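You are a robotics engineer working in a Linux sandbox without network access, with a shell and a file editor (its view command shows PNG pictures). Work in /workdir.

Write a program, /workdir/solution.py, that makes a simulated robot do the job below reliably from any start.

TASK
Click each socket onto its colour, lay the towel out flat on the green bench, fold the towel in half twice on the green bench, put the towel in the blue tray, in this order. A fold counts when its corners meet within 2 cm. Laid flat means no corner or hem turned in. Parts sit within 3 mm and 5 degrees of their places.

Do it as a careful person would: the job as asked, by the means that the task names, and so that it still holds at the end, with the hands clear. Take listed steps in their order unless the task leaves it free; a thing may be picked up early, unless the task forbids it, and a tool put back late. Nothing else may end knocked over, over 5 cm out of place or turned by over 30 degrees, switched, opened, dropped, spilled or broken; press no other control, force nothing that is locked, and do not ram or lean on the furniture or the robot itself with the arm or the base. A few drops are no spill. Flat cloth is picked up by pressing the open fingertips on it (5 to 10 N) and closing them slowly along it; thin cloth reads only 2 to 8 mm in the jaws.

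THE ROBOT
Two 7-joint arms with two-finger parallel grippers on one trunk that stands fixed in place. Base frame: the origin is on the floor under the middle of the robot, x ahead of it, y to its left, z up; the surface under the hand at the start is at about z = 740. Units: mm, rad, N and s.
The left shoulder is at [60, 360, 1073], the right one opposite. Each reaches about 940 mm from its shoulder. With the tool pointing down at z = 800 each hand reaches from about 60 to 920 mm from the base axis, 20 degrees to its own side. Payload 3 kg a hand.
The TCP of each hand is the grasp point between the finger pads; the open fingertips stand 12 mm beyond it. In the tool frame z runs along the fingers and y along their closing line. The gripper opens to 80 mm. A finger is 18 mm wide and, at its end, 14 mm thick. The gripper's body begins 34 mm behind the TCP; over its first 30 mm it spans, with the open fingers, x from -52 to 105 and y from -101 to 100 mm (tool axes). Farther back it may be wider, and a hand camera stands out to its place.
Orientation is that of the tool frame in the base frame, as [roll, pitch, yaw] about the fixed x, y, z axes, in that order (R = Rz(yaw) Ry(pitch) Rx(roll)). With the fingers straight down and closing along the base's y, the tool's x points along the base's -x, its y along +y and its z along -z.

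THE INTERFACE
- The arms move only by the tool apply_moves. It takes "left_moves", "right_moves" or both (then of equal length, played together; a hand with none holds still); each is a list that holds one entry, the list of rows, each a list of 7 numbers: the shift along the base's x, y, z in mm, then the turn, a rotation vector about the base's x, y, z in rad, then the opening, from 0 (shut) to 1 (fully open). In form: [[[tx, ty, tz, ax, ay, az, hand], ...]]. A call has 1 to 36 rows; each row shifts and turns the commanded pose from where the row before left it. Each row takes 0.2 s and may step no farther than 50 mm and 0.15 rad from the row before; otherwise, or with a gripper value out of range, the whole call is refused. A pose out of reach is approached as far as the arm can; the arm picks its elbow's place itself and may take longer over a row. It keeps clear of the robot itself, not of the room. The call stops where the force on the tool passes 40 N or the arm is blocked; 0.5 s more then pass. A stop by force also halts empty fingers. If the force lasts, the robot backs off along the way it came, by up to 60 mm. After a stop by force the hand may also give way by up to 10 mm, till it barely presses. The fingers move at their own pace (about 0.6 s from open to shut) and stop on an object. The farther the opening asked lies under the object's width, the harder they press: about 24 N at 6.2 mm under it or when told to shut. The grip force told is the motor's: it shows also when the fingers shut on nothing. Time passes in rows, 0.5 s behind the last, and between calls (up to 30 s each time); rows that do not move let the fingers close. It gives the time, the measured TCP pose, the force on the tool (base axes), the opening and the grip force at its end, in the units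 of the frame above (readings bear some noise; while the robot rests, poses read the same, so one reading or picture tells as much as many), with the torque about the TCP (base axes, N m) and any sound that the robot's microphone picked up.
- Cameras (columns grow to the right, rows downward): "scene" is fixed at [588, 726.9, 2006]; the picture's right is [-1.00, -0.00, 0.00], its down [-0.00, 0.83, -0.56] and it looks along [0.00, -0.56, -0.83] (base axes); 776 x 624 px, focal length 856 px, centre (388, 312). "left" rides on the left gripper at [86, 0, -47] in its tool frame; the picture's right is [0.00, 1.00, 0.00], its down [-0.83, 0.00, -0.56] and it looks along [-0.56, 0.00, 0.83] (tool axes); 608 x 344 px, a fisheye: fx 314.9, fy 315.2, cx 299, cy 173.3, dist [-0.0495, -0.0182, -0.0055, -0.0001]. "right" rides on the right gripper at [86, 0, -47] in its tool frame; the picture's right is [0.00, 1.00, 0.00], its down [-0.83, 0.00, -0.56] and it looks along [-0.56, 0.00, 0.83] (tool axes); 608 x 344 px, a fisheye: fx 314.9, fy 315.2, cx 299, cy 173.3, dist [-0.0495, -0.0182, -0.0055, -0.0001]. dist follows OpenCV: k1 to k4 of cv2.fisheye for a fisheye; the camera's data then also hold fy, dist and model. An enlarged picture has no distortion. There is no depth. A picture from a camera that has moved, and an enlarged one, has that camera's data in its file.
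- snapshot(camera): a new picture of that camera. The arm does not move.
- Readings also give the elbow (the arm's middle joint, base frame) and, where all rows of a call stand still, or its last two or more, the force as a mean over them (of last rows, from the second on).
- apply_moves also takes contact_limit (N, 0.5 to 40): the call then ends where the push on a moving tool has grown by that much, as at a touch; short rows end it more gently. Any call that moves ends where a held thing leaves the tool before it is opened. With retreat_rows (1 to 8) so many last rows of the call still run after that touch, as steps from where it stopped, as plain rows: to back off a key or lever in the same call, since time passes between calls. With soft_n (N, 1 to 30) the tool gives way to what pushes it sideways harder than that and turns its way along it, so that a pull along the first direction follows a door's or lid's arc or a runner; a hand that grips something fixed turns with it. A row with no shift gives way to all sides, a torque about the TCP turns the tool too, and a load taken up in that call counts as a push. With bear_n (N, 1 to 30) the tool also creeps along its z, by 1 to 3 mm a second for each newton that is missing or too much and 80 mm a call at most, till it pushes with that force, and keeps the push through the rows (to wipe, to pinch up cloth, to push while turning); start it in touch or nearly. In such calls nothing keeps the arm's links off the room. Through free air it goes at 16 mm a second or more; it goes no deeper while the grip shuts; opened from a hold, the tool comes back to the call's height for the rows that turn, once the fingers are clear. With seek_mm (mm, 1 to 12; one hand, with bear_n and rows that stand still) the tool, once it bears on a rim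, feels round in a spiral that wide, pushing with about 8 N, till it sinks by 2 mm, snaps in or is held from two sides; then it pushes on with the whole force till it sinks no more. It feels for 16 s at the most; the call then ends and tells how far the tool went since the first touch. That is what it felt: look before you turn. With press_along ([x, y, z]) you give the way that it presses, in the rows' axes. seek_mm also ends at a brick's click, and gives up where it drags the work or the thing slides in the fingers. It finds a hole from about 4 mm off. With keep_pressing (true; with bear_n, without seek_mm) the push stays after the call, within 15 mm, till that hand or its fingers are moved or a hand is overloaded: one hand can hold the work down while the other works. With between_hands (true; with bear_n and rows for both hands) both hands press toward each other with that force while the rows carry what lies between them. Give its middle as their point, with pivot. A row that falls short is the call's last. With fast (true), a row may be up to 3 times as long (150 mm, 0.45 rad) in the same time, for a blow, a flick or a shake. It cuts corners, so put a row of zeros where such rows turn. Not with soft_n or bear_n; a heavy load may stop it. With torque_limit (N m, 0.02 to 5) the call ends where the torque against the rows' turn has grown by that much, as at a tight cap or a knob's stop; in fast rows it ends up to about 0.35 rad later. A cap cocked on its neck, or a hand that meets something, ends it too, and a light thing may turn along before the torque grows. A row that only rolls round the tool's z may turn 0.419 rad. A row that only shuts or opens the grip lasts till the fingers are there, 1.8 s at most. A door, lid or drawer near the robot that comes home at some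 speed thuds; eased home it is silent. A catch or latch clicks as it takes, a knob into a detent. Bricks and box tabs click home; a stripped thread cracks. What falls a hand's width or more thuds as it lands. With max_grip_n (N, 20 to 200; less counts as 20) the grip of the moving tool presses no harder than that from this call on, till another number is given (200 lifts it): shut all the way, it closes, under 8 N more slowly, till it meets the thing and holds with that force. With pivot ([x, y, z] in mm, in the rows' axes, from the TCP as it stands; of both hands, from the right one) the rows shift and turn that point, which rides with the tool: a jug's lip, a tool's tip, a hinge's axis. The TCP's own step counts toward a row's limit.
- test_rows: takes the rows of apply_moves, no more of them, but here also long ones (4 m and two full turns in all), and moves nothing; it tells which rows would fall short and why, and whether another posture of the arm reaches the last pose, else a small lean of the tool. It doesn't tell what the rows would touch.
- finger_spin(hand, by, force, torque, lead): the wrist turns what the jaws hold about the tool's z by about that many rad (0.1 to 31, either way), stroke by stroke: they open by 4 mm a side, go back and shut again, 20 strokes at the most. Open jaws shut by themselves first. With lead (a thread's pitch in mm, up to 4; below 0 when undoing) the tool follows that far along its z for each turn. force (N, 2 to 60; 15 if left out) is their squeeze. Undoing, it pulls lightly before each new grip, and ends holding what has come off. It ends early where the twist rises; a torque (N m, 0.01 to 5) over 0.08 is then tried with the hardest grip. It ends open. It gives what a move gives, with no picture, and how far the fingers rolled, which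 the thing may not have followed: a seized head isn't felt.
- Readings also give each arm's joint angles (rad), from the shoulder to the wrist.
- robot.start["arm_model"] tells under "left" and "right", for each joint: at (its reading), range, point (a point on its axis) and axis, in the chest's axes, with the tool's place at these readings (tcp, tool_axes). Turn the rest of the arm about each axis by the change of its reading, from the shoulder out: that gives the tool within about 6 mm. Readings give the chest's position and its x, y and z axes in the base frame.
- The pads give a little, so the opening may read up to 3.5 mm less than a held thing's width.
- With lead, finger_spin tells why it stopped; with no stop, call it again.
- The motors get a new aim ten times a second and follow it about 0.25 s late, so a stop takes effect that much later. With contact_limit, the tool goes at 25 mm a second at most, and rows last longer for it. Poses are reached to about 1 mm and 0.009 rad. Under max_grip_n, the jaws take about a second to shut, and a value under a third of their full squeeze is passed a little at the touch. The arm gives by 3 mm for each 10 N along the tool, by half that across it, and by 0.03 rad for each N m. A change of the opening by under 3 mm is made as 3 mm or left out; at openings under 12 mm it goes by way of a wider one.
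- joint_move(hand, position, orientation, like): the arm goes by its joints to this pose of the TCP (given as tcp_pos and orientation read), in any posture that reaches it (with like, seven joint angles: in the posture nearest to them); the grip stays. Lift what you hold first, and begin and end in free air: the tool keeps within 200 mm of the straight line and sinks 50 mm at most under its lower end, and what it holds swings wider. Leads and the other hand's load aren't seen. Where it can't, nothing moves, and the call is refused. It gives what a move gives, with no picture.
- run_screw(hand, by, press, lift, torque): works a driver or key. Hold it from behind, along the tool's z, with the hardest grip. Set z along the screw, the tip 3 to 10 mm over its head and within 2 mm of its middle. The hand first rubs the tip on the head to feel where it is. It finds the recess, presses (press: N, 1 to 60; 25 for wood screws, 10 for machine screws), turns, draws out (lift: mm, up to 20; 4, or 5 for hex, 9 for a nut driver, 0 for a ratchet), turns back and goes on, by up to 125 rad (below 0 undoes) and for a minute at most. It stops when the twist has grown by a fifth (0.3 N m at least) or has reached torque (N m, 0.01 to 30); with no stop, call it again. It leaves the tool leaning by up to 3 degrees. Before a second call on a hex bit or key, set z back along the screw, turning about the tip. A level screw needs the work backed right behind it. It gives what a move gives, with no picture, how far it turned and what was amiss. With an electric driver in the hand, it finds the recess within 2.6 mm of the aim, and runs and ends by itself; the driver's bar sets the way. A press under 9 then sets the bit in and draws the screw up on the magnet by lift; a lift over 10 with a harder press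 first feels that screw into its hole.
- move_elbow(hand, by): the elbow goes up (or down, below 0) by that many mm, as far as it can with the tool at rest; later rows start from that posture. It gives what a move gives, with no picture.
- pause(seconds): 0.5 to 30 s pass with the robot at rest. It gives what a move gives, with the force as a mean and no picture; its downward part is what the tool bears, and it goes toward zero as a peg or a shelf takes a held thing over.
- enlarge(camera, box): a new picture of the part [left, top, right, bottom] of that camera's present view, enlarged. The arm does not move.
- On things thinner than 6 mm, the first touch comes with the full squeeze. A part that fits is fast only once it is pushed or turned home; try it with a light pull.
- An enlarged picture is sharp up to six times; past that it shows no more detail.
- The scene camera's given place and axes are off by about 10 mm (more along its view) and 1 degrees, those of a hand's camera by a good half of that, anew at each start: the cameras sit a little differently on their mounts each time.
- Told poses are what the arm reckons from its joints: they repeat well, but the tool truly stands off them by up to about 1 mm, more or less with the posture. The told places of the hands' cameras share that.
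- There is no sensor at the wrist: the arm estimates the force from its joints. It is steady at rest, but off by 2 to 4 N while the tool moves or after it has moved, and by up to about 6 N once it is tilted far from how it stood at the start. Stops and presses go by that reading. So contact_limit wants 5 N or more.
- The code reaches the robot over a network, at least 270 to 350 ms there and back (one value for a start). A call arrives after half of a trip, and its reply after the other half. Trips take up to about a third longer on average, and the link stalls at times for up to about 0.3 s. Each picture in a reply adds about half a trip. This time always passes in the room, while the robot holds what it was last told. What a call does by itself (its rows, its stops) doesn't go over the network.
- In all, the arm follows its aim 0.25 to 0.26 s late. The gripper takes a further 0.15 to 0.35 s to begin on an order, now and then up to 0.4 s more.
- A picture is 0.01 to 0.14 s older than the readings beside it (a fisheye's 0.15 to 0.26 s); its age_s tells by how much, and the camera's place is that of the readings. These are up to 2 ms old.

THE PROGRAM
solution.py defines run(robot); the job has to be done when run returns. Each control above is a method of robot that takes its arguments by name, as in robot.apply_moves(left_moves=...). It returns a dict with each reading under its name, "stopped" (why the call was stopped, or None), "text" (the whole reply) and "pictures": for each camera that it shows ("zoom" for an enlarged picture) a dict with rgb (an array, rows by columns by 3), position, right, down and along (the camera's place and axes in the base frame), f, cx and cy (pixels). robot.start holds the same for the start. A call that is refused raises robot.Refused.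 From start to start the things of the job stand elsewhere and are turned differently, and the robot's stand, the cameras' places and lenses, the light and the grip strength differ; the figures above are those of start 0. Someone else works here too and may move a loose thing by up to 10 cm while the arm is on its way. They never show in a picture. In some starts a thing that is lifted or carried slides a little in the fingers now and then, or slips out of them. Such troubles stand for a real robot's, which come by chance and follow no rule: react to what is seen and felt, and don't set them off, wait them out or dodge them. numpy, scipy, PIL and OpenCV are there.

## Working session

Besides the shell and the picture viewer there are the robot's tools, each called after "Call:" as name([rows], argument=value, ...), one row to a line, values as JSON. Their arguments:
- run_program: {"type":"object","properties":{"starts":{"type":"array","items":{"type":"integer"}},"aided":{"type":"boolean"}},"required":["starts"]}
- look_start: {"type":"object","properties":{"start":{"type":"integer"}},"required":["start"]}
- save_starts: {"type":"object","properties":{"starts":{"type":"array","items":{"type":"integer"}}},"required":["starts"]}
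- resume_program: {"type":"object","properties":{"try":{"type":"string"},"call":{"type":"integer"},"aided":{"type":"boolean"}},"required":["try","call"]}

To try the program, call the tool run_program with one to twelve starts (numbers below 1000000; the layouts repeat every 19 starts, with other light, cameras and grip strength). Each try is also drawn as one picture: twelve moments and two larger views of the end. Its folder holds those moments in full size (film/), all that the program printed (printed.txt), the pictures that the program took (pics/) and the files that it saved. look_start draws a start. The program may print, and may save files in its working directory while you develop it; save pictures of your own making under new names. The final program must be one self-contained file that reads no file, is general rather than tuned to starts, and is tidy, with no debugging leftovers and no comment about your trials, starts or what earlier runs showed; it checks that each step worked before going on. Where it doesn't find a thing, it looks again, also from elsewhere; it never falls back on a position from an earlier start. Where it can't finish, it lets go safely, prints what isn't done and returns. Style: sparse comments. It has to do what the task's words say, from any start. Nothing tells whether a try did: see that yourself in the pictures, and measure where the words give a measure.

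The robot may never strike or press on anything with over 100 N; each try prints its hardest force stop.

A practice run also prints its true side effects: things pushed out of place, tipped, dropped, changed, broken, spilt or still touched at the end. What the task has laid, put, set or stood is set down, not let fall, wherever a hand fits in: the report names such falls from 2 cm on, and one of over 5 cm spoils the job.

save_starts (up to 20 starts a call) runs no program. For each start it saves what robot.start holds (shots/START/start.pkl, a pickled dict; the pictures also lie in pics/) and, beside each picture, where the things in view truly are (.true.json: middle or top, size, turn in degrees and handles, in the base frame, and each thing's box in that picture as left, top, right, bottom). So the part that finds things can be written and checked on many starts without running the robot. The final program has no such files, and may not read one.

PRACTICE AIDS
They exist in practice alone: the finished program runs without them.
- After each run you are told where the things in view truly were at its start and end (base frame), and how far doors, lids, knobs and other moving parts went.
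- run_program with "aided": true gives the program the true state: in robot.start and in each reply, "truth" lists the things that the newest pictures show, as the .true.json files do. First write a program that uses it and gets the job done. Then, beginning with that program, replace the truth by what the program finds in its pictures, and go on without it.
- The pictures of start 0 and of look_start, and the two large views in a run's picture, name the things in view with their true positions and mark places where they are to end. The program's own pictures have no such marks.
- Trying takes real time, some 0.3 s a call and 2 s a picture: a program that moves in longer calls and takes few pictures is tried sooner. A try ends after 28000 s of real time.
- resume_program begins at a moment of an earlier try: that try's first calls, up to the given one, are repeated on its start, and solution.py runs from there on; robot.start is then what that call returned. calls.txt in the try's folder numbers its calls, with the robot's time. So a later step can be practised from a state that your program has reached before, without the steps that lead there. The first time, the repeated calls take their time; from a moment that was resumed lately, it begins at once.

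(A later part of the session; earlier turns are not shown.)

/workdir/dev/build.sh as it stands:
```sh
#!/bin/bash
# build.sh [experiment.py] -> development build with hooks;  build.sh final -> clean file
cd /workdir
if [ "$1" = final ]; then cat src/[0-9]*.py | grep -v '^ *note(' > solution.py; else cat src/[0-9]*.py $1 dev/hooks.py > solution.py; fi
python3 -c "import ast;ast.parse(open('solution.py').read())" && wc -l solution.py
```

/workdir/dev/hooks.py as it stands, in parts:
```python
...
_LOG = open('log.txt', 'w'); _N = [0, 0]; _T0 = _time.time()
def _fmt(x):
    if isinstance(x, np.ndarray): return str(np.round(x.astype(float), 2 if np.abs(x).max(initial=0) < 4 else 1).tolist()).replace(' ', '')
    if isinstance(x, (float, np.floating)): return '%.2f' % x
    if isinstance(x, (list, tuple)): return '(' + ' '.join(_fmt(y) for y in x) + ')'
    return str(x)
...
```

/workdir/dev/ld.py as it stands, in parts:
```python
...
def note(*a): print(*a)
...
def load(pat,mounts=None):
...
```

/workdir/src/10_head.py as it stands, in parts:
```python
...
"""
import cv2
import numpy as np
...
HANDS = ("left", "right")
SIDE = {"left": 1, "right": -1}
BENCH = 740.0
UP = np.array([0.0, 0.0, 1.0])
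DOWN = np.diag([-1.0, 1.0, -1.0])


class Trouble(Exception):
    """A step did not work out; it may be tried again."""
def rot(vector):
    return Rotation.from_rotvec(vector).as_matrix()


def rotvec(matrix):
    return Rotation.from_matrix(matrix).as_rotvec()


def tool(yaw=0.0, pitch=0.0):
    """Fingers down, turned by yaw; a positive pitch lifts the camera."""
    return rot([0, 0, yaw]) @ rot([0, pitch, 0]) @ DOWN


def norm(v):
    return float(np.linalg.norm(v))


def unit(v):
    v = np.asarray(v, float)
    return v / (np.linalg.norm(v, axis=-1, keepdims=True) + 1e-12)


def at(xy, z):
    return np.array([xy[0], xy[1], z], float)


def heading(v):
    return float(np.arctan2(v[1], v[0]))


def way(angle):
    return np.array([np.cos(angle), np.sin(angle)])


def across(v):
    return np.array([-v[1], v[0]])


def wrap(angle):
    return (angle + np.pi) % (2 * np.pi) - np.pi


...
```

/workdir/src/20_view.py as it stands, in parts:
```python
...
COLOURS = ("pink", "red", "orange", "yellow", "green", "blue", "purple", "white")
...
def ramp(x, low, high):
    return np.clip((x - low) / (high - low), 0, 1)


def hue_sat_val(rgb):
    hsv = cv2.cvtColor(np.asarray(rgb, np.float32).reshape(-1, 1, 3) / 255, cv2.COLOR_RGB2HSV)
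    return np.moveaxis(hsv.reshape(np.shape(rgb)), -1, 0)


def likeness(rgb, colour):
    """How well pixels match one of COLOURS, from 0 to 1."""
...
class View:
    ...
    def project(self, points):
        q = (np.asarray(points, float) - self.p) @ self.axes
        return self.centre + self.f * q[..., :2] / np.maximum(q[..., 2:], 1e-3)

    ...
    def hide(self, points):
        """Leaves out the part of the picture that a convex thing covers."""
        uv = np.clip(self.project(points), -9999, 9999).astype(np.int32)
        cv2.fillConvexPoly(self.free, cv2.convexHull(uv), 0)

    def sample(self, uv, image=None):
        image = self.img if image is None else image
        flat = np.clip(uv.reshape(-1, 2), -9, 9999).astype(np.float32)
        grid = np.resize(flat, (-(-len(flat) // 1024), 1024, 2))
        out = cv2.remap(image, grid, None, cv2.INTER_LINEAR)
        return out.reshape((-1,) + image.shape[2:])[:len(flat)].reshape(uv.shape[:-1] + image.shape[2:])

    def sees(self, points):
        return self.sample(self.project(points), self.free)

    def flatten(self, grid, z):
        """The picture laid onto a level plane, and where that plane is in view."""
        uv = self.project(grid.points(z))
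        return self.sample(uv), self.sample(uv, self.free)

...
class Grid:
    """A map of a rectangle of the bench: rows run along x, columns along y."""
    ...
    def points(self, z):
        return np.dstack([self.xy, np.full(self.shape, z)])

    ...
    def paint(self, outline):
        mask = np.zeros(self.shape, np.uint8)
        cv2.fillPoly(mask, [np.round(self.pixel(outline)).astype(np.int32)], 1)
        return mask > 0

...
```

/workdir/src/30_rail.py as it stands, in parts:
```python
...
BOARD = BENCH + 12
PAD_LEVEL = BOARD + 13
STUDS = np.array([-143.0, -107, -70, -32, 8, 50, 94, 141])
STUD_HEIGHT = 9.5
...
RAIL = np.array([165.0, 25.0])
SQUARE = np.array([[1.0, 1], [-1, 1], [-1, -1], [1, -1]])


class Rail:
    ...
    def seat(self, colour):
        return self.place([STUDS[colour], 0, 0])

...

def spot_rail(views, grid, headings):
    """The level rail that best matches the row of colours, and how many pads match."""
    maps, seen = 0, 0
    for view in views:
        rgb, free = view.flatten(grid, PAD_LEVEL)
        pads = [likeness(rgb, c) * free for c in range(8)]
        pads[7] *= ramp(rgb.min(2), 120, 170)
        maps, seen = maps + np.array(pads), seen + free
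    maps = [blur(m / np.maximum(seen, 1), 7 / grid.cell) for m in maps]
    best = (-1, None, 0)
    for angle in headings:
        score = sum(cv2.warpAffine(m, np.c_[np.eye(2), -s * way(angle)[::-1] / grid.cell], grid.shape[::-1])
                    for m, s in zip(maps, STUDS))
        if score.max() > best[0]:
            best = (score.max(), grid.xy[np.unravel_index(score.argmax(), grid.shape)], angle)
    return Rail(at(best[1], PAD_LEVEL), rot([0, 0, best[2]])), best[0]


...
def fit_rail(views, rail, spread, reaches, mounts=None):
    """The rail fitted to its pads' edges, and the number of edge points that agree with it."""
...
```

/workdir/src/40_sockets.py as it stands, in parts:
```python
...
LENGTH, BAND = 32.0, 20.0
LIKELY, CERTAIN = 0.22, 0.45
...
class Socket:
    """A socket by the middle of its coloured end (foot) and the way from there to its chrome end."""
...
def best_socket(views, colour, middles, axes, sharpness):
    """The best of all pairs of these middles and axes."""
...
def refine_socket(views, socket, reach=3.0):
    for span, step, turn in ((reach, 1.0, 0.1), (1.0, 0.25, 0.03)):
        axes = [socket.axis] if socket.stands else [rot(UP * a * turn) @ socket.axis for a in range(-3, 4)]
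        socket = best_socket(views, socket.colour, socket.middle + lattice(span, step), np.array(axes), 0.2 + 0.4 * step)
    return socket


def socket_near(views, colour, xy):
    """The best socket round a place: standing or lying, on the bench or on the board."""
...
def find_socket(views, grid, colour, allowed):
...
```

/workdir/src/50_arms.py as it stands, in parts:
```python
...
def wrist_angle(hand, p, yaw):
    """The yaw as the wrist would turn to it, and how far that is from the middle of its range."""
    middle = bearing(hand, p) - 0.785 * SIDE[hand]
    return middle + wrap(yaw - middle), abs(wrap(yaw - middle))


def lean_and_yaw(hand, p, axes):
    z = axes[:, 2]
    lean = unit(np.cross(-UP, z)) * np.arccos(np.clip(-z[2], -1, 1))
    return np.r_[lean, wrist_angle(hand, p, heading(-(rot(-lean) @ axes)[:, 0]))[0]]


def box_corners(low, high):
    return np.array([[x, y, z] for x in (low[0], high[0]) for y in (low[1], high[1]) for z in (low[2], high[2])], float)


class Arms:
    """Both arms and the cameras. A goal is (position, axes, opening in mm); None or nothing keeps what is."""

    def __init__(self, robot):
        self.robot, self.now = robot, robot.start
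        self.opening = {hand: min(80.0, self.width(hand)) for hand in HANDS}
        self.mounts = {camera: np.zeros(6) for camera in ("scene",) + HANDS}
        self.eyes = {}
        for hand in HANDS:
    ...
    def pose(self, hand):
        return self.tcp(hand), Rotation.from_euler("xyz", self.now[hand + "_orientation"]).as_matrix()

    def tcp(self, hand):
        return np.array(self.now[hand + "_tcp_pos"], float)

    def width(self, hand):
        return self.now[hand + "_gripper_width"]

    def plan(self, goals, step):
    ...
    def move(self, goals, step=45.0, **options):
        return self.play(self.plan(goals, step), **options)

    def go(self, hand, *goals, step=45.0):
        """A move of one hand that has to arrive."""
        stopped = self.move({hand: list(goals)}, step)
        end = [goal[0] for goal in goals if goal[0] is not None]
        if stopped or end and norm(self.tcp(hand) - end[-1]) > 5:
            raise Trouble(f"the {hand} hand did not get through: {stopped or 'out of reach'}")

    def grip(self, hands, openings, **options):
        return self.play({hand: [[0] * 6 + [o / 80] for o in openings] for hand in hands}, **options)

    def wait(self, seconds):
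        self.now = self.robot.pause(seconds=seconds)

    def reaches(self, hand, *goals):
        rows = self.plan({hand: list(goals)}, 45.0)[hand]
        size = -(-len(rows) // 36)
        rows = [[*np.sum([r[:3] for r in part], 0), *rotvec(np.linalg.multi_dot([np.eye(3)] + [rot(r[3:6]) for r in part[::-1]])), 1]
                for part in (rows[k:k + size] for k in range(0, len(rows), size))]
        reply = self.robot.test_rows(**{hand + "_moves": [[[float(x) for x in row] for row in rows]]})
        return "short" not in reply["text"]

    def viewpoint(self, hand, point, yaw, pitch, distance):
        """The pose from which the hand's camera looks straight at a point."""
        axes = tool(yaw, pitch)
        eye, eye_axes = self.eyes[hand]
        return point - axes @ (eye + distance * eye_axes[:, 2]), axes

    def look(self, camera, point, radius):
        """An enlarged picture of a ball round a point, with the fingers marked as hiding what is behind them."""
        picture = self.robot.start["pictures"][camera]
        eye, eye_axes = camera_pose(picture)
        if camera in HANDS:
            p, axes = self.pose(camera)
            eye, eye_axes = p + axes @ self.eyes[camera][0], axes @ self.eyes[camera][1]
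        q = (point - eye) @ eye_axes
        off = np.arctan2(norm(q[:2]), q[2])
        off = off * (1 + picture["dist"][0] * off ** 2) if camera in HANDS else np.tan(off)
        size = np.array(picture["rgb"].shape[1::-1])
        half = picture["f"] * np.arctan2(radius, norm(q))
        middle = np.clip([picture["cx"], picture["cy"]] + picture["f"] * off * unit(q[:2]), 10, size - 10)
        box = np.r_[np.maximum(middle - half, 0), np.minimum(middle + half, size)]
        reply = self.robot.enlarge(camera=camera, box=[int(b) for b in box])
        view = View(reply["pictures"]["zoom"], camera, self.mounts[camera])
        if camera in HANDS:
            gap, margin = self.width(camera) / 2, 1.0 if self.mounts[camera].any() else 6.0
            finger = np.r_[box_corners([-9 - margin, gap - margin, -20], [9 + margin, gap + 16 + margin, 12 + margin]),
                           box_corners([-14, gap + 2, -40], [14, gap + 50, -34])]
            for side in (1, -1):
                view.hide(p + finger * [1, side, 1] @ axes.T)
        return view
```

```bash
cd /workdir
python3 - <<'E'
s=open('src/50_arms.py').read()
a=s.index("    def go("); b=s.index("    def grip(")
s=s[:a]+'''    def go(self, hand, *goals, step=45.0):
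        """A move of one hand that has to arrive."""
        self.travel({hand: list(goals)}, step)

    def travel(self, goals, step=45.0):
        ends = {hand: [goal[0] for goal in legs if goal[0] is not None][-1] for hand, legs in goals.items()}
        for _ in range(2):
            stopped = self.move(goals, step)
            miss = max(norm(self.tcp(hand) - end) for hand, end in ends.items())
            if stopped or miss < 3 or miss > 20:
                break
            goals = {hand: (end,) for hand, end in ends.items()}
        if stopped or miss > 6:
            raise Trouble(f"a hand did not get through: {stopped or 'out of reach'}")

'''+s[b:]
a=s.index("    def reaches("); b=s.index("    def viewpoint(")
s=s[:a]+'''    def reaches(self, hand, *goals):
        """Whether the last goal is in reach by way of the others."""
        steps = np.array(self.plan({hand: list(goals)}, 45.0)[hand])
        rows = []
        for part in np.array_split(steps, min(len(steps), 36)):
            turn = np.linalg.multi_dot([np.eye(3)] + [rot(row[3:6]) for row in part[::-1]])
            rows.append([float(x) for x in (*part[:, :3].sum(0), *rotvec(turn), 1)])
        try:
            return "would fall short" not in self.robot.test_rows(**{hand + "_moves": [rows]})["text"]
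        except self.robot.Refused:
            return False

'''+s[b:]
s=s.replace('''class Arms:''','''def clearance(p, axes, opening, obstacles):
    """The least distance of the gripper from the bench and from a cloud of points."""
    gap = opening / 2
    boxes = np.array([[[-9, gap, -20], [9, gap + 15, 12.5]], [[-13, gap, -34], [13, gap + 30, -17]],
                      [[-24, 0, -150], [24, 102, -34]], [[-52, 0, -150], [-24, 50, -49]],
                      [[24, 0, -150], [96, 30, -50]], [[24, 0, -150], [106, 30, -62]]])
    local = (obstacles - p) @ axes
    local[:, 1] = np.abs(local[:, 1])
    outside = np.maximum(np.maximum(boxes[:, :1] - local, local - boxes[:, 1:]), 0)
    corners = np.concatenate([box_corners(low * [1, 0, 1] - high * [0, 1, 0], high) for low, high in boxes])
    return min(np.linalg.norm(outside, axis=2).min(initial=99), (p + corners @ axes.T)[:, 2].min() - BENCH + 3)


class Arms:''')
s=s.replace('''gap, margin = self.width(camera) / 2, 1.0 if self.mounts[camera].any() else 6.0
            finger = np.r_[box_corners([-9 - margin, gap - margin, -20], [9 + margin, gap + 16 + margin, 12 + margin]),
                           box_corners([-14, gap + 2, -40], [14, gap + 50, -34])]''','''gap, margin = self.width(camera) / 2, 0.5 if self.mounts[camera].any() else 6.0
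            finger = np.r_[box_corners([-9 - margin, gap - margin, -20], [9 + margin, gap + 15 + margin, 12 + margin]),
                           box_corners([-14, gap + 10, -40], [14, gap + 36, -34])]''')
open('src/50_arms.py','w').write(s)

s=open('src/20_view.py').read()
s=s.rstrip()+'''

    def find_rectangle(self, evidence, half, headings):
        """The middle and heading of the rectangle with the most evidence in it and the least round it."""
        reach = int(np.hypot(*half) / self.cell + 8)
        around = Grid([-reach * self.cell] * 2, [(reach + 0.5) * self.cell] * 2, self.cell)
        best = (-np.inf, None, 0.0)
        for angle in headings:
            out = (np.abs(around.xy @ np.column_stack([way(angle), across(way(angle))])) - half).max(2)
            kernel = np.clip(-out / self.cell, -1, 1) * (out < 15) * np.where(out > -15, 1, 0.2)
            score = cv2.filter2D(np.float32(evidence), -1, np.float32(kernel / np.abs(kernel).sum()), borderType=0)
            if score.max() > best[0]:
                best = (score.max(), self.xy[np.unravel_index(score.argmax(), self.shape)], angle)
        return Rectangle(best[1], best[2], half), best[0]


class Rectangle:
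    def __init__(self, middle, angle, half):
        self.middle, self.angle, self.half = np.array(middle, float), angle, np.array(half, float)
        self.axes = np.column_stack([way(angle), across(way(angle))])

    def outline(self, margin=0.0):
        return self.middle + SQUARE * (self.half + margin) @ self.axes.T

    def outside(self, xy):
        """How far points lie outside; negative within."""
        return (np.abs((np.asarray(xy)[..., :2] - self.middle) @ self.axes) - self.half).max(-1)


def bench_likeness(rgb):
    hue, sat, val = hue_sat_val(rgb)
    return ramp(np.abs(hue - 128), 55, 42) * ramp(sat, 0.12, 0.2) * ramp(val, 0.04, 0.08)


'''
open('src/20_view.py','w').write(s)
s=open('src/30_rail.py').read()
s=s.replace("SQUARE = np.array([[1.0, 1], [-1, 1], [-1, -1], [1, -1]])\n","").replace("PAD_LEVEL = BOARD + 13","PAD_LEVEL = BOARD + 13.5")
s=s.replace('''[:, :2]


def spot_rail''','''[:, :2]

    def hull(self):
        return self.place(box_corners([*-RAIL, -13], [*RAIL, 1]))


def spot_rail''')
open('src/30_rail.py','w').write(s)
s=open('src/10_head.py').read()
s=s.replace("DOWN = np.diag([-1.0, 1.0, -1.0])\n","DOWN = np.diag([-1.0, 1.0, -1.0])\nSQUARE = np.array([[1.0, 1], [-1, 1], [-1, -1], [1, -1]])\n")
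bc='''def box_corners(low, high):
    return np.array([[x, y, z] for x in (low[0], high[0]) for y in (low[1], high[1]) for z in (low[2], high[2])], float)


'''
s=s.rstrip()+'''


def turn_between(a, b):
    """The least turn, as a rotation vector, that takes direction a to direction b."""
    return unit(np.cross(a, b)) * np.arccos(np.clip(a @ b, -1, 1))


'''+bc
open('src/10_head.py','w').write(s)
s=open('src/50_arms.py').read().replace(bc,'').replace('''    z = axes[:, 2]
    lean = unit(np.cross(-UP, z)) * np.arccos(np.clip(-z[2], -1, 1))
''','''    lean = turn_between(-UP, axes[:, 2])
''')
s=s.replace('''    def viewpoint(''','''    def rise(self, hand, z):
        if self.tcp(hand)[2] < z:
            self.move({hand: (at(self.tcp(hand), z),)})

    def park(self, *hands):
        """Takes hands up and aside, where their cameras overlook the bench."""
        self.move({hand: [(at(self.tcp(hand), max(self.tcp(hand)[2], BENCH + 150)),),
                          (at((430, 300 * SIDE[hand]), BENCH + 360), tool(0, 0.35), 80)] for hand in hands})

    def viewpoint(''')
open('src/50_arms.py','w').write(s)
E
cat > src/60_socket_job.py <<'E'
# ---------------------------------------------------------------- clicking the sockets on

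GRIP_HEIGHT = 22.0
CARRY = PAD_LEVEL + LENGTH + 40
PRESS = 27.0


class SocketJob:
    def __init__(self, arms):
        self.arms = arms
        self.hand = self.rail = self.board = None
        self.loose, self.seated, self.perched = {}, set(), set()

    def run(self):
        self.find_rail()
        self.calibrate()
        tries = np.zeros(8)
        for _ in range(12):
            try:
                self.survey()
                if len(self.seated) == 8:
                    return
                for colour in sorted(self.perched):
                    self.press_home(colour)
                while any(tries[c] < 7 for c in self.loose):
                    colour = min(self.loose, key=lambda c: (tries[c] + 2 * (not self.loose[c].stands), -self.rail.seat(c)[0]))
                    tries[colour] += 1
                    self.handle(self.loose[colour])
            except Trouble as trouble:
                note("TROUBLE", trouble)
                self.let_go()
        self.survey()
        if len(self.seated) < 8:
            raise Trouble("sockets not clicked on: " + ", ".join(COLOURS[c] for c in range(8) if c not in self.seated))

    # -- looking

    def find_rail(self):
        arms = self.arms
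        for ahead, aside in ((0, 0), (220, 0), (100, 200), (100, -150)):
            arms.move({h: [(at(arms.tcp(h), max(arms.tcp(h)[2], BENCH + 150)),),
                           (at((430 + ahead, (280 + aside) * SIDE[h]), BENCH + 360), tool(0, 0.35), 80)] for h in HANDS})
            views = [arms.look(h, at(arms.tcp(h) + [90, 0, 0], BENCH), 300) for h in HANDS]
            self.rail, pads = spot_rail(views, Grid([200, -750], [1100, 750], 3.0), np.radians(np.arange(0, 360, 2.0)))
            note("spotted", self.rail.p, pads)
            if pads > 3.8:
                self.hand = self.hand or ("left" if self.rail.p[1] > -100 else "right")
                self.find_board(views)
                return
        raise Trouble("the socket rail was not found")

    def find_board(self, views):
        grid = Grid(self.rail.p - 420, self.rail.p + 420, 3.0)
        evidence = seen = 0
        for view in views:
            rgb, free = view.flatten(grid, BOARD)
            hue, sat, val = hue_sat_val(rgb)
            wood = ramp(np.abs(hue - 38), 16, 10) * ramp(sat, 0.28, 0.36)
            evidence += (np.maximum(ramp(sat, 0.24, 0.17), wood) * ramp(val, 0.2, 0.3) - bench_likeness(rgb)) * free
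            seen += free
        evidence = evidence / np.maximum(seen, 1) * ~grid.paint(self.rail.outline(3))
        self.board, score = grid.find_rectangle(evidence, np.array([170.0, 90.0]), np.radians(np.arange(-45, 46, 1.5)))
        note("board", self.board.middle, self.board.angle * 57.3, score)

    def views_of(self, hand, point, stances, distance, radius, offsets=((0, 0, 0),)):
        """Pictures of a place from several (yaw, pitch) stances."""
        views = []
        for yaw, pitch in stances:
            self.arms.rise(hand, CARRY + 20)
            self.arms.move({hand: (*self.arms.viewpoint(hand, point, yaw * SIDE[hand], pitch, distance), None)})
            views += [self.arms.look(hand, point + offset, radius) for offset in offsets]
        return views

    def calibrate(self):
        """Works out how the hand cameras truly sit, from pictures of the rail."""
        views = []
        for hand in sorted(HANDS, key=lambda h: h == self.hand):
            self.arms.park(*(h for h in HANDS if h != hand))
            stances = ((0.7, 0.45), (0, -0.1), (-0.8, 0.1), (-1.57, 0.55)) if hand == self.hand else ((0, 0.1), (-0.9, -0.2), (-1.7, 0.3))
            views += self.views_of(hand, self.rail.p, stances, 260, 150)
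        self.arms.park(*(h for h in HANDS if h != self.hand))
        self.rail, agree = fit_rail(views, self.rail, [30, 30, 10, 0.3, 0.3, 0.3], (4, 4, 2, 1, 1), self.arms.mounts)
        note("rail", self.rail.p, self.rail.up * 57.3, agree)
        if self.rail.up[2] > 0.9997 and abs(self.rail.p[2] - PAD_LEVEL) < 5:
            self.rail.p[2] = PAD_LEVEL
            self.rail, agree = fit_rail(views, self.rail, [30, 30, 0.02, 0.3, 0.3, 0.3], (2, 1, 1), self.arms.mounts)
        note("rail", self.rail.p, self.rail.up * 57.3, agree, *[self.arms.mounts[h] * [1, 1, 1, 57, 57, 57] for h in HANDS])

    def on_stud(self, colour, height=0.0):
        return Socket(colour, self.rail.seat(colour) + height * self.rail.up, self.rail.up)

    def track_rail(self, views, spread, reaches, held=None):
        """Fits the rail to pictures, leaving out what the sockets hide; tells whether it is plainly there."""
        saved = [view.free.copy() for view in views]
        for view in views:
            for socket in [self.on_stud(c) for c in self.seated | self.perched] + ([held] if held else []):
                view.hide(socket.hull(1.5))
        rail, agree = fit_rail(views, self.rail, spread, reaches)
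        spots = rail.place([[[s + x, y, 0] for x in (-9, 9) for y in (-16, 16)] for s in STUDS])
        weights = np.array([view.sees(spots) for view in views])
        likes = np.array([[likeness(view.sample(view.project(spots[c])), c) for c in range(8)] for view in views])
        match = (likes * weights).sum() / (weights.sum() + 1)
        for view, free in zip(views, saved):
            view.free = free
        note("track", rail.p - self.rail.p, rail.up * 57.3, agree, match)
        if agree > 18 * len(views) and match > 0.45:
            self.rail = rail
            return True
        return False

    def survey(self):
        """Finds the rail, the board and every socket afresh."""
        for attempt in range(3):
            middle = at((2 * self.board.middle + self.rail.p[:2]) / 3 + [0, 30 * SIDE[self.hand]], BOARD)
            stances = ((0, 0), (-0.8, 0), (-1.57, 0.1)) if attempt == 0 else ((0.5, 0.1), (-0.5, 0.1), (-1.3, 0.2))
            views = self.views_of(self.hand, middle, stances, 350, 165, ((-105, 0, 0), (105, 0, 0)))
            grid = Grid(self.rail.p - 300, self.rail.p + 300, 2.0)
            seen, pads = spot_rail(views, grid, heading(self.rail.axes[:, 0]) + np.radians(np.arange(-45, 46)))
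            if max(norm((seen.seat(c) - self.rail.seat(c))[:2]) for c in (0, 7)) > 8:
                self.rail = seen
            if self.track_rail(views, [9, 9, 3, 0.2, 0.2, 0.1], (4, 3, 2, 1, 1)):
                break
            self.find_rail()
            self.arms.park(*(h for h in HANDS if h != self.hand))
        else:
            raise Trouble("the socket rail was lost")
        self.find_board(views)
        self.loose, self.seated, self.perched = {}, set(), set()
        for colour in range(8):
            self.judge(views, colour)
        self.find_loose(views, Grid(middle - 330, middle + 330, 1.5))
        for offset in ((0, 250), (250, 100), (0, -300), (250, -200), (250, 350), (-150, 0)):
            if len(self.loose) + len(self.seated | self.perched) < 8:
                centre = middle + [offset[0], offset[1] * SIDE[self.hand], 0]
                views = self.views_of(self.hand, centre, ((0, 0), (-0.9, 0)), 350, 165, ((-105, 0, 0), (105, 0, 0)))
                self.find_loose(views, Grid(centre - 280, centre + 280, 1.5))

    def judge(self, views, colour):
        """Notes whether a socket is clicked on its stud, only perched on it, or not there."""
        middles = np.array([self.on_stud(colour, h).middle for h in np.arange(-4, 13, 0.5)])
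        socket = best_socket(views, colour, middles, self.rail.up[None], 0.5)
        height = (socket.foot - self.rail.seat(colour)) @ self.rail.up
        note("judge", COLOURS[colour], height, socket.score)
        self.seated.discard(colour)
        self.perched.discard(colour)
        if socket.score > LIKELY:
            (self.seated if height < 2.2 else self.perched).add(colour)

    def find_loose(self, views, grid):
        for view in views:
            view.hide(self.rail.hull())
            for colour in self.seated | self.perched:
                view.hide(self.on_stud(colour).hull(1))
            view.fields.clear()
        allowed = ~grid.paint(self.rail.outline(3))
        for colour in range(8):
            if colour not in self.seated | self.perched | set(self.loose):
                socket = find_socket(views, grid, colour, allowed)
                note("found", COLOURS[colour], socket.foot, socket.axis, socket.score)
                if socket.score > LIKELY:
                    self.loose[colour] = socket
            if colour in self.loose:
                allowed &= np.linalg.norm(grid.xy - self.loose[colour].middle[:2], axis=2) > 20

    # -- planning

    def obstacles(self, without):
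        board = Grid(self.board.middle - 200, self.board.middle + 200, 5.0).points(BOARD).reshape(-1, 3)
        rail = self.rail.place([[x, y, 0 if y else STUD_HEIGHT] for x in np.linspace(-1, 1, 67) * RAIL[0]
                                for y in (-RAIL[1], -12, 0, 12, RAIL[1])])
        sockets = [s for s in self.loose.values() if s.colour != without] + [self.on_stud(c) for c in self.seated | self.perched]
        rims = [np.linspace(s.hull()[::2], s.hull()[1::2], 5).reshape(-1, 3) for s in sockets]
        return np.concatenate([board[self.board.outside(board) < 0] - 2.5 * UP, rail] + rims)

    def grasps(self, socket, others):
        """Poses in which to take a socket, the most direct first: (position, axes, way that the socket is to point)."""
        options = []
        if abs(socket.axis[2]) > 0.7:
            for yaw in np.arange(-np.pi, np.pi, 0.15):
                for pitch in (0, 0.3, -0.3, 0.55, -0.55) if socket.stands else (-0.6,):
                    for higher in (0, 4):
                        p = socket.middle + (GRIP_HEIGHT - LENGTH / 2 + higher) * UP
                        cost = 0.6 * abs(wrap(yaw + 0.3 * SIDE[self.hand])) + 0.3 * higher + 8 * abs(pitch) + 2 * (pitch != 0)
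                        options.append((cost, p, tool(yaw, pitch), UP if socket.stands else at(-way(yaw), 0)))
        else:
            for turn, pitch, along in ((np.pi, -0.6, 20), (0, 0.87, 27), (np.pi, -0.45, 22), (0, 0.75, 27)):
                for higher in (0, 2):
                    p = socket.foot + along * socket.axis + (max(17.0 - socket.radius, 0) + higher) * UP
                    options.append((len(options), p, tool(heading(socket.axis) + turn, pitch), UP))
        rated = []
        for cost, p, axes, goal in options:
            room = clearance(p, axes, 2 * socket.radius + 10, others[np.linalg.norm(others - p, axis=1) < 150])
            if room > 0 and wrist_angle(self.hand, p, lean_and_yaw(self.hand, p, axes)[3])[1] < 2.95:
                rated.append((cost + 2 * max(5 - room, 0), p, axes, goal))
        return [option[1:] for option in sorted(rated, key=lambda option: option[0])]

    def choose_grasp(self, socket):
        tested = []
        for p, axes, goal in self.grasps(socket, self.obstacles(socket.colour)):
            if any(norm(rotvec(axes @ other.T)) < 0.25 for other in tested):
                continue
            tested.append(axes)
            if self.arms.reaches(self.hand, *self.approach(p, axes), (p,)):
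                return p, axes, goal
            if len(tested) > 40:
                break
        raise Trouble(f"no way to take the {COLOURS[socket.colour]} socket")

    def approach(self, p, axes, opening=None):
        hover = p - 45 * axes[:, 2]
        high = max(hover[2], CARRY + 10)
        here = self.arms.tcp(self.hand)
        return (at(here, max(here[2], high)),), (at(hover, high), axes, opening), (hover,)

    # -- handling

    def handle(self, socket):
        arms, hand = self.arms, self.hand
        p, axes, goal = self.choose_grasp(socket)
        note("##", COLOURS[socket.colour], p, lean_and_yaw(hand, p, axes))
        opening = 2 * socket.radius + 10
        arms.go(hand, *self.approach(p, axes, opening + 20))
        view = arms.look(hand, socket.middle, 45)
        seen = refine_socket([view], socket, 5)
        note("close", seen.middle - socket.middle, seen.axis, seen.score)
        if seen.score < LIKELY:
            raise Trouble("the socket is not where it was")
        axes = rot(turn_between(socket.axis, seen.axis)) @ axes
        p = p + seen.middle - socket.middle
        arms.go(hand, (p - 28 * axes[:, 2], axes, opening + 4), step=20)
        if arms.move({hand: [(p - 20 * axes[:, 2], None, opening), (p,)]}, step=5, contact_limit=9):
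            raise Trouble("the fingers met something")
        arms.grip([hand], [0] * 3)
        if abs(arms.width(hand) - 2 * socket.radius + 0.5) > 3:
            raise Trouble("the socket is not in the fingers")
        del self.loose[socket.colour]
        p, axes = arms.pose(hand)
        held = Socket(socket.colour, (seen.foot - p) @ axes * [1, 0, 1], seen.axis @ axes)
        arms.go(hand, (p + 12 * UP,), (at(p, CARRY + 10),), step=30)
        if held.axis[2] < -0.97:
            self.click_on(held)
        else:
            self.set_down(held, goal)

    def in_hand(self, held):
        """Looks how the held socket (given in the tool's frame) now sits in the fingers."""
        p, axes = self.arms.pose(self.hand)
        view = self.arms.look(self.hand, p + axes @ held.middle, 32)
        best = Socket(held.colour, p + axes @ held.foot, axes @ held.axis)
        for slide, turn, sharpness in ((1.5, 0.1, 0.7), (0.5, 0.035, 0.3)):
            steps = np.array([best.axis * along + np.cross(best.axis, axes[:, 1]) * aside
                              for along in range(-6, 7) for aside in (-1, 0, 1)]) * slide
            turns = np.array([rot(axes[:, 1] * k * turn) @ best.axis for k in range(-4, 5)])
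            best = best_socket([view], held.colour, best.middle + steps, turns, sharpness)
        seen = Socket(held.colour, (best.foot - p) @ axes, best.axis @ axes, best.score)
        note("in hand", held.foot, seen.foot, seen.axis, seen.score)
        return seen if seen.score > 0.3 else held

    def pose_for(self, held, foot, axis, yaw):
        """The tool pose that puts the held socket's foot at a place, with its axis along the given one."""
        axes = rot(turn_between(UP, axis)) @ tool(yaw) @ rot(turn_between(held.axis, -UP))
        return foot - axes @ held.foot, axes

    def click_on(self, held):
        arms, hand, colour = self.arms, self.hand, held.colour
        yaw = wrap(2 * heading(self.rail.axes[:, 0])) / 2

        def above(height):
            return self.pose_for(held, self.on_stud(colour, height).foot, self.rail.up, yaw)

        for attempt in range(2):
            arms.go(hand, (at(above(50)[0], max(above(50)[0][2], CARRY + 10)), above(0)[1]), above(28))
            held = self.in_hand(held)
            if held.axis[2] > -0.95 or held.foot[2] < 15:
                arms.rise(hand, CARRY + 10)
                return self.set_down(held, UP)
            p, axes = arms.pose(hand)
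            view = arms.look(hand, self.rail.seat(colour) - at(way(yaw), 0) * 15, 75)
            if self.track_rail([view], [5, 5, 0.05, 0.001, 0.001, 0.01], (3, 1.5, 1), Socket(colour, p + axes @ held.foot, axes @ held.axis)):
                break
            self.refind_rail()
        arms.go(hand, above(STUD_HEIGHT + 4), step=10)
        arms.move({hand: above(-1)}, step=2, contact_limit=6)
        down = [float(x) for x in -self.rail.up]
        note("touch at", (arms.tcp(hand) - above(0)[0]) @ self.rail.axes)
        if (arms.tcp(hand) - above(0)[0]) @ self.rail.up > 6:
            arms.grip([hand], [0] * 3, bear_n=PRESS, seek_mm=4.5, press_along=down)
        else:
            arms.grip([hand], [0] * 5, bear_n=PRESS, press_along=down)
        depth = (arms.tcp(hand) - above(0)[0]) @ self.rail.up
        note("pressed to", (arms.tcp(hand) - above(0)[0]) @ self.rail.axes, arms.now["text"][-420:].replace("\n", " "))
        if depth > 7.5:
            arms.go(hand, above(30), (at(above(30)[0], CARRY + 10),))
            self.set_down(self.in_hand(held), UP)
            raise Trouble("the socket did not go onto its stud")
        if depth < -2:
            arms.move({hand: (arms.tcp(hand) - depth * self.rail.up,)}, step=3)
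        self.release(held, above(45)[0])
        self.check_seat(colour)
        if colour in self.perched:
            self.press_home(colour)
        if colour not in self.seated:
            raise Trouble("the socket is not on its stud")

    def refind_rail(self):
        views = self.views_of(self.hand, self.rail.p, ((0, 0), (-1.2, 0.1)), 380, 260)
        grid = Grid(self.rail.p - 330, self.rail.p + 330, 2.0)
        self.rail, _ = spot_rail(views, grid, heading(self.rail.axes[:, 0]) + np.radians(np.arange(-45, 46)))
        views = self.views_of(self.hand, self.rail.p, ((-1.57, 0.3), (-0.7, 0), (0, 0)), 280, 170)
        self.track_rail(views, [9, 9, 9, 0.2, 0.2, 0.1], (4, 4, 2, 1, 1))
        self.find_board(views)

    def release(self, held, clear):
        opening = 2 * held.radius + 12
        self.arms.grip([self.hand], [opening])
        self.arms.move({self.hand: (clear, None, opening)}, step=15)

    def check_seat(self, colour):
        self.arms.grip([self.hand], [60])
        view = self.arms.look(self.hand, self.on_stud(colour).middle, 70)
        self.seated.add(colour)
        self.track_rail([view], [5, 5, 0.05, 0.001, 0.001, 0.01], (3, 1.5, 1))
        self.judge([view], colour)

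    def press_home(self, colour):
        """Pushes a perched socket down with the shut fingertips."""
        arms, hand, up = self.arms, self.hand, self.rail.up
        axes = rot(turn_between(UP, up)) @ tool(wrap(2 * heading(self.rail.axes[:, 0])) / 2)
        top = self.rail.seat(colour) + (LENGTH + 12.5) * up
        arms.go(hand, *self.approach(top + 15 * up, axes, 4), (top + 15 * up,))
        arms.move({hand: (top - 2 * up,)}, step=2, contact_limit=6)
        arms.grip([hand], [4] * 8, bear_n=30)
        arms.go(hand, (top + 12 * up,), (top + 25 * up,), step=4)
        self.check_seat(colour)

    def free_places(self, held, goal):
        """Poses in which the held socket can be set down with room round it, the handiest first."""
        others = self.obstacles(held.colour)
        tall = others[others[:, 2] > BOARD]
        best = self.rail.p[:2] + [0, 110 * SIDE[self.hand]]
        options = []
        for xy in Grid(self.board.middle - 200, self.board.middle + 200, 20.0).xy.reshape(-1, 2):
            room = np.linalg.norm(tall[:, :2] - xy, axis=1).min()
            if self.board.outside(xy) < -30 and room > held.radius + 12 and norm(xy - [60, 360 * SIDE[self.hand]]) > 340:
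                options += [(norm(xy - best) / 100 + max(50 - room, 0) / 10 + abs(yaw) / 2, xy, yaw * SIDE[self.hand] - 1.57 * SIDE[self.hand])
                            for yaw in (0, 0.8, -0.8, 1.57, -1.57)]
        for _, xy, yaw in sorted(options, key=lambda option: option[0]):
            axis = UP if goal[2] > 0.5 else at(-way(yaw), 0)
            foot = at(xy, BOARD) if goal[2] > 0.5 else at(xy, BOARD + held.radius)
            p, axes = self.pose_for(held, foot, axis, yaw)
            if clearance(p, axes, 2 * held.radius + 14, tall) > 6:
                yield Socket(held.colour, foot, axis), yaw

    def set_down(self, held, goal):
        arms, hand = self.arms, self.hand
        for place, yaw in islice(self.free_places(held, goal), 40):
            p, axes = self.pose_for(held, place.foot, place.axis, yaw)
            if arms.reaches(hand, (at(p, CARRY + 25), axes), (p,), (p - 45 * axes[:, 2],)):
                break
        else:
            raise Trouble("no room to set a socket down")
        arms.go(hand, (at(arms.tcp(hand), CARRY + 25),), (at(p, CARRY + 25), axes))
        held = self.in_hand(held)
        p, axes = self.pose_for(held, place.foot, place.axis, yaw)
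        arms.go(hand, (p + 25 * UP, axes), (p + 12 * UP,), step=20)
        arms.move({hand: (p - 14 * UP,)}, step=2, contact_limit=5)
        note("set down", arms.tcp(hand) - p)
        self.release(held, arms.tcp(hand) - 40 * axes[:, 2] + 10 * UP)
        arms.grip([hand], [60])
        socket = socket_near([arms.look(hand, place.middle, 55)], held.colour, place.middle)
        note("stands", socket.foot, socket.axis, socket.score)
        if socket.score < LIKELY:
            raise Trouble("the socket did not stay where it was set")
        self.loose[held.colour] = socket

    def let_go(self):
        """Gets the hand empty and clear after a mishap."""
        arms, hand = self.arms, self.hand
        p, axes = arms.pose(hand)
        if arms.opening[hand] < 1 and arms.width(hand) > 8:
            arms.move({hand: (at(p, max(p[2] - 20, BENCH + 60)),)}, step=10, contact_limit=6)
            arms.move({hand: (at(p, BENCH + 12),)}, step=3, contact_limit=6)
        arms.grip([hand], [min(max(arms.opening[hand], arms.width(hand) + 10), 80)])
        arms.move({hand: (arms.tcp(hand) - 35 * axes[:, 2],)}, step=15)
        arms.rise(hand, CARRY + 30)
        arms.grip([hand], [80])


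E
sed -i 's/^import cv2$/from itertools import islice\n\nimport cv2/' src/10_head.py
cat > dev/x3.py <<'E'
def run(robot):
    arms=Arms(robot); job=SocketJob(arms); job.run(); arms.park('left')
E
sed -i "s/^def _fmt(x):/def _fmt(x):/" dev/hooks.py; dev/build.sh dev/x3.py
```

```text
1091 solution.py
```

Call:
run_program(starts=[0,9,10,2])

```text
start 0: the program ran to its end; ended at 1232 s after 755 calls; force stops 0; side effects: none; picture: runs/010_start0/film.png
truly, at the start (base frame, mm): socket rail middle [511.0, 109.0, 763.0], turned 93.0 degrees; banded socket middle [442.0, 174.0, 768.0], turned 19.0 degrees; banded socket middle [523.0, 249.0, 768.0], turned -172.0 degrees; banded socket middle [349.0, 233.0, 768.0], turned 80.0 degrees; banded socket middle [554.0, 168.0, 768.0], turned 155.0 degrees; banded socket middle [617.0, 246.0, 768.0], turned 58.0 degrees; banded socket middle [310.0, 221.0, 768.0], turned -10.0 degrees; banded socket middle [373.0, 178.0, 768.0], turned -160.0 degrees; banded socket middle [299.0, 295.0, 754.0], turned -175.0 degrees; towel middle [445.0, -216.0, 759.0], its own corners [[482.0, -239.0, 741.0], [529.0, -127.0, 743.0], [366.0, -178.0, 741.0], [393.0, -355.0, 748.0]], 29% lying open; green bench top [670.0, -160.0, 740.0], turned -90.0 degrees; towel tray top [487.0, -468.0, 744.0], turned -84.0 degrees; socket board middle [467.0, 175.0, 746.0], turned -90.0 degrees; blue tray middle [487.0, -468.0, 755.0], turned -84.0 degrees
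truly, at the end (base frame, mm): socket rail middle [517.0, 111.0, 763.0], turned 93.0 degrees; banded socket middle [660.0, 119.0, 782.0], turned 38.0 degrees; banded socket middle [624.0, 117.0, 782.0], turned -155.0 degrees; banded socket middle [587.0, 115.0, 782.0], turned 109.0 degrees; banded socket middle [549.0, 113.0, 782.0], turned -158.0 degrees; banded socket middle [509.0, 111.0, 782.0], turned 78.0 degrees; banded socket middle [467.0, 108.0, 782.0], turned -103.0 degrees; banded socket middle [423.0, 106.0, 782.0], turned -140.0 degrees; banded socket middle [369.0, 120.0, 782.0], turned 95.0 degrees; towel middle [445.0, -216.0, 759.0], its own corners [[482.0, -239.0, 741.0], [529.0, -127.0, 743.0], [366.0, -178.0, 741.0], [393.0, -355.0, 748.0]], 29% lying open; green bench top [670.0, -160.0, 740.0], turned -90.0 degrees; towel tray top [487.0, -468.0, 744.0], turned -84.0 degrees; socket board middle [470.0, 173.0, 746.0], turned -90.0 degrees; blue tray middle [487.0, -468.0, 755.0], turned -84.0 degrees
^^^^^^^^^^^^
  File "solution.py", line 1050, in run
    arms=Arms(robot); job=SocketJob(arms); job.run(); arms.park('left')
                                           ~~~~~~~^^
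  File "solution.py", line 694, in run
    raise Trouble("sockets not clicked on: " + ", ".join(COLOURS[c] for c in range(8) if c not in self.seated))
<run_path>.Trouble: sockets not clicked on: green, blue, purple, white

start 9: the program ran to its end; ended at 1173 s after 790 calls; force stops 0; side effects: none; picture: runs/010_start9/film.png
truly, at the start (base frame, mm): socket rail middle [515.0, 162.0, 763.0], turned -90.0 degrees; banded socket middle [601.0, 255.0, 768.0], turned -66.0 degrees; banded socket middle [554.0, 277.0, 768.0], turned -36.0 degrees; banded socket middle [400.0, 320.0, 756.0], turned -65.0 degrees; banded socket middle [564.0, 229.0, 768.0], turned 78.0 degrees; banded socket middle [351.0, 224.0, 768.0], turned -71.0 degrees; banded socket middle [345.0, 343.0, 752.0], turned 11.0 degrees; banded socket middle [349.0, 269.0, 768.0], turned -40.0 degrees; banded socket middle [439.0, 229.0, 768.0], turned 147.0 degrees; towel middle [526.0, -78.0, 761.0], its own corners [[551.0, -105.0, 741.0], [603.0, -2.0, 745.0], [491.0, -9.0, 741.0], [490.0, -202.0, 741.0]], 22% lying open; green bench top [720.0, -110.0, 740.0], turned -90.0 degrees; towel tray top [498.0, -428.0, 744.0], turned -95.0 degrees; socket board middle [515.0, 220.0, 746.0], turned -90.0 degrees; blue tray middle [498.0, -428.0, 755.0], turned -95.0 degrees
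truly, at the end (base frame, mm): socket rail middle [515.0, 161.0, 763.0], turned -89.0 degrees; banded socket middle [392.0, 172.0, 773.0], turned -70.0 degrees; banded socket middle [408.0, 160.0, 782.0], turned -18.0 degrees; banded socket middle [445.0, 161.0, 782.0], turned 21.0 degrees; banded socket middle [483.0, 161.0, 782.0], turned 97.0 degrees; banded socket middle [523.0, 161.0, 782.0], turned -53.0 degrees; banded socket middle [345.0, 343.0, 752.0], turned 7.0 degrees; banded socket middle [609.0, 162.0, 782.0], turned -7.0 degrees; banded socket middle [656.0, 163.0, 782.0], turned 166.0 degrees; towel middle [526.0, -78.0, 761.0], its own corners [[551.0, -105.0, 741.0], [603.0, -2.0, 745.0], [491.0, -9.0, 741.0], [490.0, -202.0, 741.0]], 22% lying open; green bench top [720.0, -110.0, 740.0], turned -90.0 degrees; towel tray top [498.0, -428.0, 744.0], turned -95.0 degrees; socket board middle [515.0, 220.0, 746.0], turned -90.0 degrees; blue tray middle [498.0, -428.0, 755.0], turned -95.0 degrees
)
         ~~~~^^^^^^^^^^^^^
  File "solution.py", line 1050, in run
    arms=Arms(robot); job=SocketJob(arms); job.run(); arms.park('left')
                                           ~~~~~~~^^
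  File "solution.py", line 694, in run
    raise Trouble("sockets not clicked on: " + ", ".join(COLOURS[c] for c in range(8) if c not in self.seated))
<run_path>.Trouble: sockets not clicked on: pink, blue

start 10: the program ran to its end; ended at 966 s after 630 calls; force stops 0; side effects: none; picture: runs/010_start10/film.png
truly, at the start (base frame, mm): socket rail middle [585.0, 119.0, 762.0], turned 104.0 degrees; banded socket middle [357.0, 291.0, 768.0], turned -106.0 degrees; banded socket middle [535.0, 331.0, 748.0], turned 3.0 degrees; banded socket middle [334.0, 171.0, 768.0], turned 68.0 degrees; banded socket middle [480.0, 212.0, 768.0], turned 19.0 degrees; banded socket middle [460.0, 274.0, 768.0], turned -36.0 degrees; banded socket middle [376.0, 211.0, 768.0], turned 78.0 degrees; banded socket middle [518.0, 234.0, 768.0], turned -88.0 degrees; banded socket middle [397.0, 279.0, 768.0], turned -88.0 degrees; towel middle [466.0, -118.0, 761.0], its own corners [[490.0, -144.0, 741.0], [544.0, -45.0, 749.0], [430.0, -41.0, 741.0], [397.0, -253.0, 758.0]], 28% lying open; green bench top [670.0, -110.0, 740.0], turned -90.0 degrees; towel tray top [431.0, -357.0, 744.0], turned -87.0 degrees; socket board middle [458.0, 212.0, 746.0], turned -88.0 degrees; blue tray middle [431.0, -357.0, 755.0], turned -87.0 degrees
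truly, at the end (base frame, mm): socket rail middle [581.0, 143.0, 763.0], turned 83.0 degrees; banded socket middle [723.0, 126.0, 782.0], turned -167.0 degrees; banded socket middle [687.0, 131.0, 782.0], turned 83.0 degrees; banded socket middle [650.0, 135.0, 782.0], turned 91.0 degrees; banded socket middle [613.0, 139.0, 782.0], turned -48.0 degrees; banded socket middle [573.0, 144.0, 782.0], turned -26.0 degrees; banded socket middle [531.0, 149.0, 782.0], turned 88.0 degrees; banded socket middle [487.0, 154.0, 782.0], turned -80.0 degrees; banded socket middle [441.0, 160.0, 782.0], turned -81.0 degrees; towel middle [466.0, -118.0, 761.0], its own corners [[490.0, -144.0, 741.0], [544.0, -45.0, 749.0], [430.0, -41.0, 741.0], [397.0, -253.0, 758.0]], 28% lying open; green bench top [670.0, -110.0, 740.0], turned -90.0 degrees; towel tray top [431.0, -357.0, 744.0], turned -87.0 degrees; blue tray middle [431.0, -357.0, 755.0], turned -87.0 degrees; socket board middle [459.0, 212.0, 746.0], turned -88.0 degrees
         ~~~~^^^^^^^^^^^^^
  File "solution.py", line 1050, in run
    arms=Arms(robot); job=SocketJob(arms); job.run(); arms.park('left')
                                           ~~~~~~~^^
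  File "solution.py", line 692, in run
    self.survey()
    ~~~~~~~~~~~^^
  File "solution.py", line 786, in survey
    raise Trouble("the socket rail was lost")
<run_path>.Trouble: the socket rail was lost

start 2: the program ran to its end; ended at 614 s after 342 calls; force stops 0; side effects: none; picture: runs/010_start2/film.png
truly, at the start (base frame, mm): socket rail middle [572.0, 67.0, 762.0], turned -97.0 degrees; banded socket middle [508.0, 159.0, 768.0], turned -169.0 degrees; banded socket middle [552.0, 249.0, 768.0], turned 40.0 degrees; banded socket middle [368.0, 245.0, 768.0], turned -154.0 degrees; banded socket middle [513.0, 227.0, 768.0], turned 58.0 degrees; banded socket middle [471.0, 163.0, 768.0], turned -65.0 degrees; banded socket middle [306.0, 188.0, 768.0], turned -114.0 degrees; banded socket middle [423.0, 287.0, 753.0], turned -1.0 degrees; banded socket middle [363.0, 138.0, 768.0], turned 154.0 degrees; towel middle [466.0, -168.0, 760.0], its own corners [[490.0, -194.0, 741.0], [544.0, -95.0, 750.0], [424.0, -86.0, 741.0], [405.0, -312.0, 769.0]], 28% lying open; green bench top [670.0, -160.0, 740.0], turned -90.0 degrees; towel tray top [447.0, -415.0, 744.0], turned -91.0 degrees; socket board middle [469.0, 167.0, 746.0], turned -91.0 degrees; blue tray middle [447.0, -415.0, 755.0], turned -91.0 degrees
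truly, at the end (base frame, mm): socket rail middle [573.0, 63.0, 760.0], turned -95.0 degrees; banded socket middle [431.0, 68.0, 780.0], turned -162.0 degrees; banded socket middle [552.0, 250.0, 768.0], turned 41.0 degrees; banded socket middle [504.0, 63.0, 779.0], turned -143.0 degrees; banded socket middle [541.0, 60.0, 779.0], turned 71.0 degrees; banded socket middle [581.0, 57.0, 778.0], turned -46.0 degrees; banded socket middle [623.0, 54.0, 777.0], turned -103.0 degrees; banded socket middle [667.0, 51.0, 777.0], turned -38.0 degrees; banded socket middle [714.0, 47.0, 777.0], turned 164.0 degrees; towel middle [465.0, -167.0, 760.0], its own corners [[490.0, -194.0, 741.0], [544.0, -95.0, 750.0], [424.0, -86.0, 741.0], [405.0, -312.0, 769.0]], 29% lying open; green bench top [670.0, -160.0, 740.0], turned -90.0 degrees; towel tray top [447.0, -415.0, 744.0], turned -91.0 degrees; socket board middle [469.0, 167.0, 746.0], turned -91.0 degrees; blue tray middle [447.0, -415.0, 755.0], turned -91.0 degrees
(robot))
         ~~~~^^^^^^^^^^^^^
  File "solution.py", line 1050, in run
    arms=Arms(robot); job=SocketJob(arms); job.run(); arms.park('left')
                                           ~~~~~~~^^
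  File "solution.py", line 694, in run
    raise Trouble("sockets not clicked on: " + ", ".join(COLOURS[c] for c in range(8) if c not in self.seated))
<run_path>.Trouble: sockets not clicked on: red
```

```bash
cd /workdir && cat > dev/lg.sh <<'E'
#!/bin/bash
# lg.sh run pattern width lines
grep -E "$2" /workdir/runs/$1/log.txt | cut -c1-${3:-140} | head -${4:-60}
E
chmod +x dev/lg.sh; grep -h -m2 "pressed to" runs/010_start0/log.txt | cut -c1-600; dev/lg.sh 010_start0 "^(##|TROUBLE|in hand|touch|pressed|judge|stands|set down|close)" 75 85 | paste - - | column -t -s$'\t'
```

```text
pressed to [0.27,0.54,-2.69] 08, 1.52, 0.087] right_elbow: [36.9, -350.2, 1399.0] left joints allow a turn about the tool's z of: [4.712, -2.094] the left tool went since the first touch: [0.2, -0.1, -11.3] chest position: [0.2, 0.0, 1072.9] chest axes: [[1.0, 0.0, -0.0001], [0.0, 1.0, 0.0], [0.0001, 0.0, 1.0]] heard: snap stopped in row 3 (left hand): it sank and bears again, or is held from two sides; the commanded pose is now the measured one
pressed to [-0.16,0.3,-3.96] , 1.522, 0.087] right_elbow: [36.1, -350.0, 1399.0] left joints allow a turn about the tool's z of: [4.712, -2.269] the left tool went since the first touch: [0.0, 0.2, -11.8] chest position: [-0.1, -0.2, 1072.9] chest axes: [[1.0, 0.0, -0.0001], [0.0, 1.0, 0.0], [0.0001, 0.0, 1.0]] heard: snap stopped in row 3 (left hand): it sank and bears again, or is held from two sides; the commanded pose is now the measured onebash: column: command not found
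```

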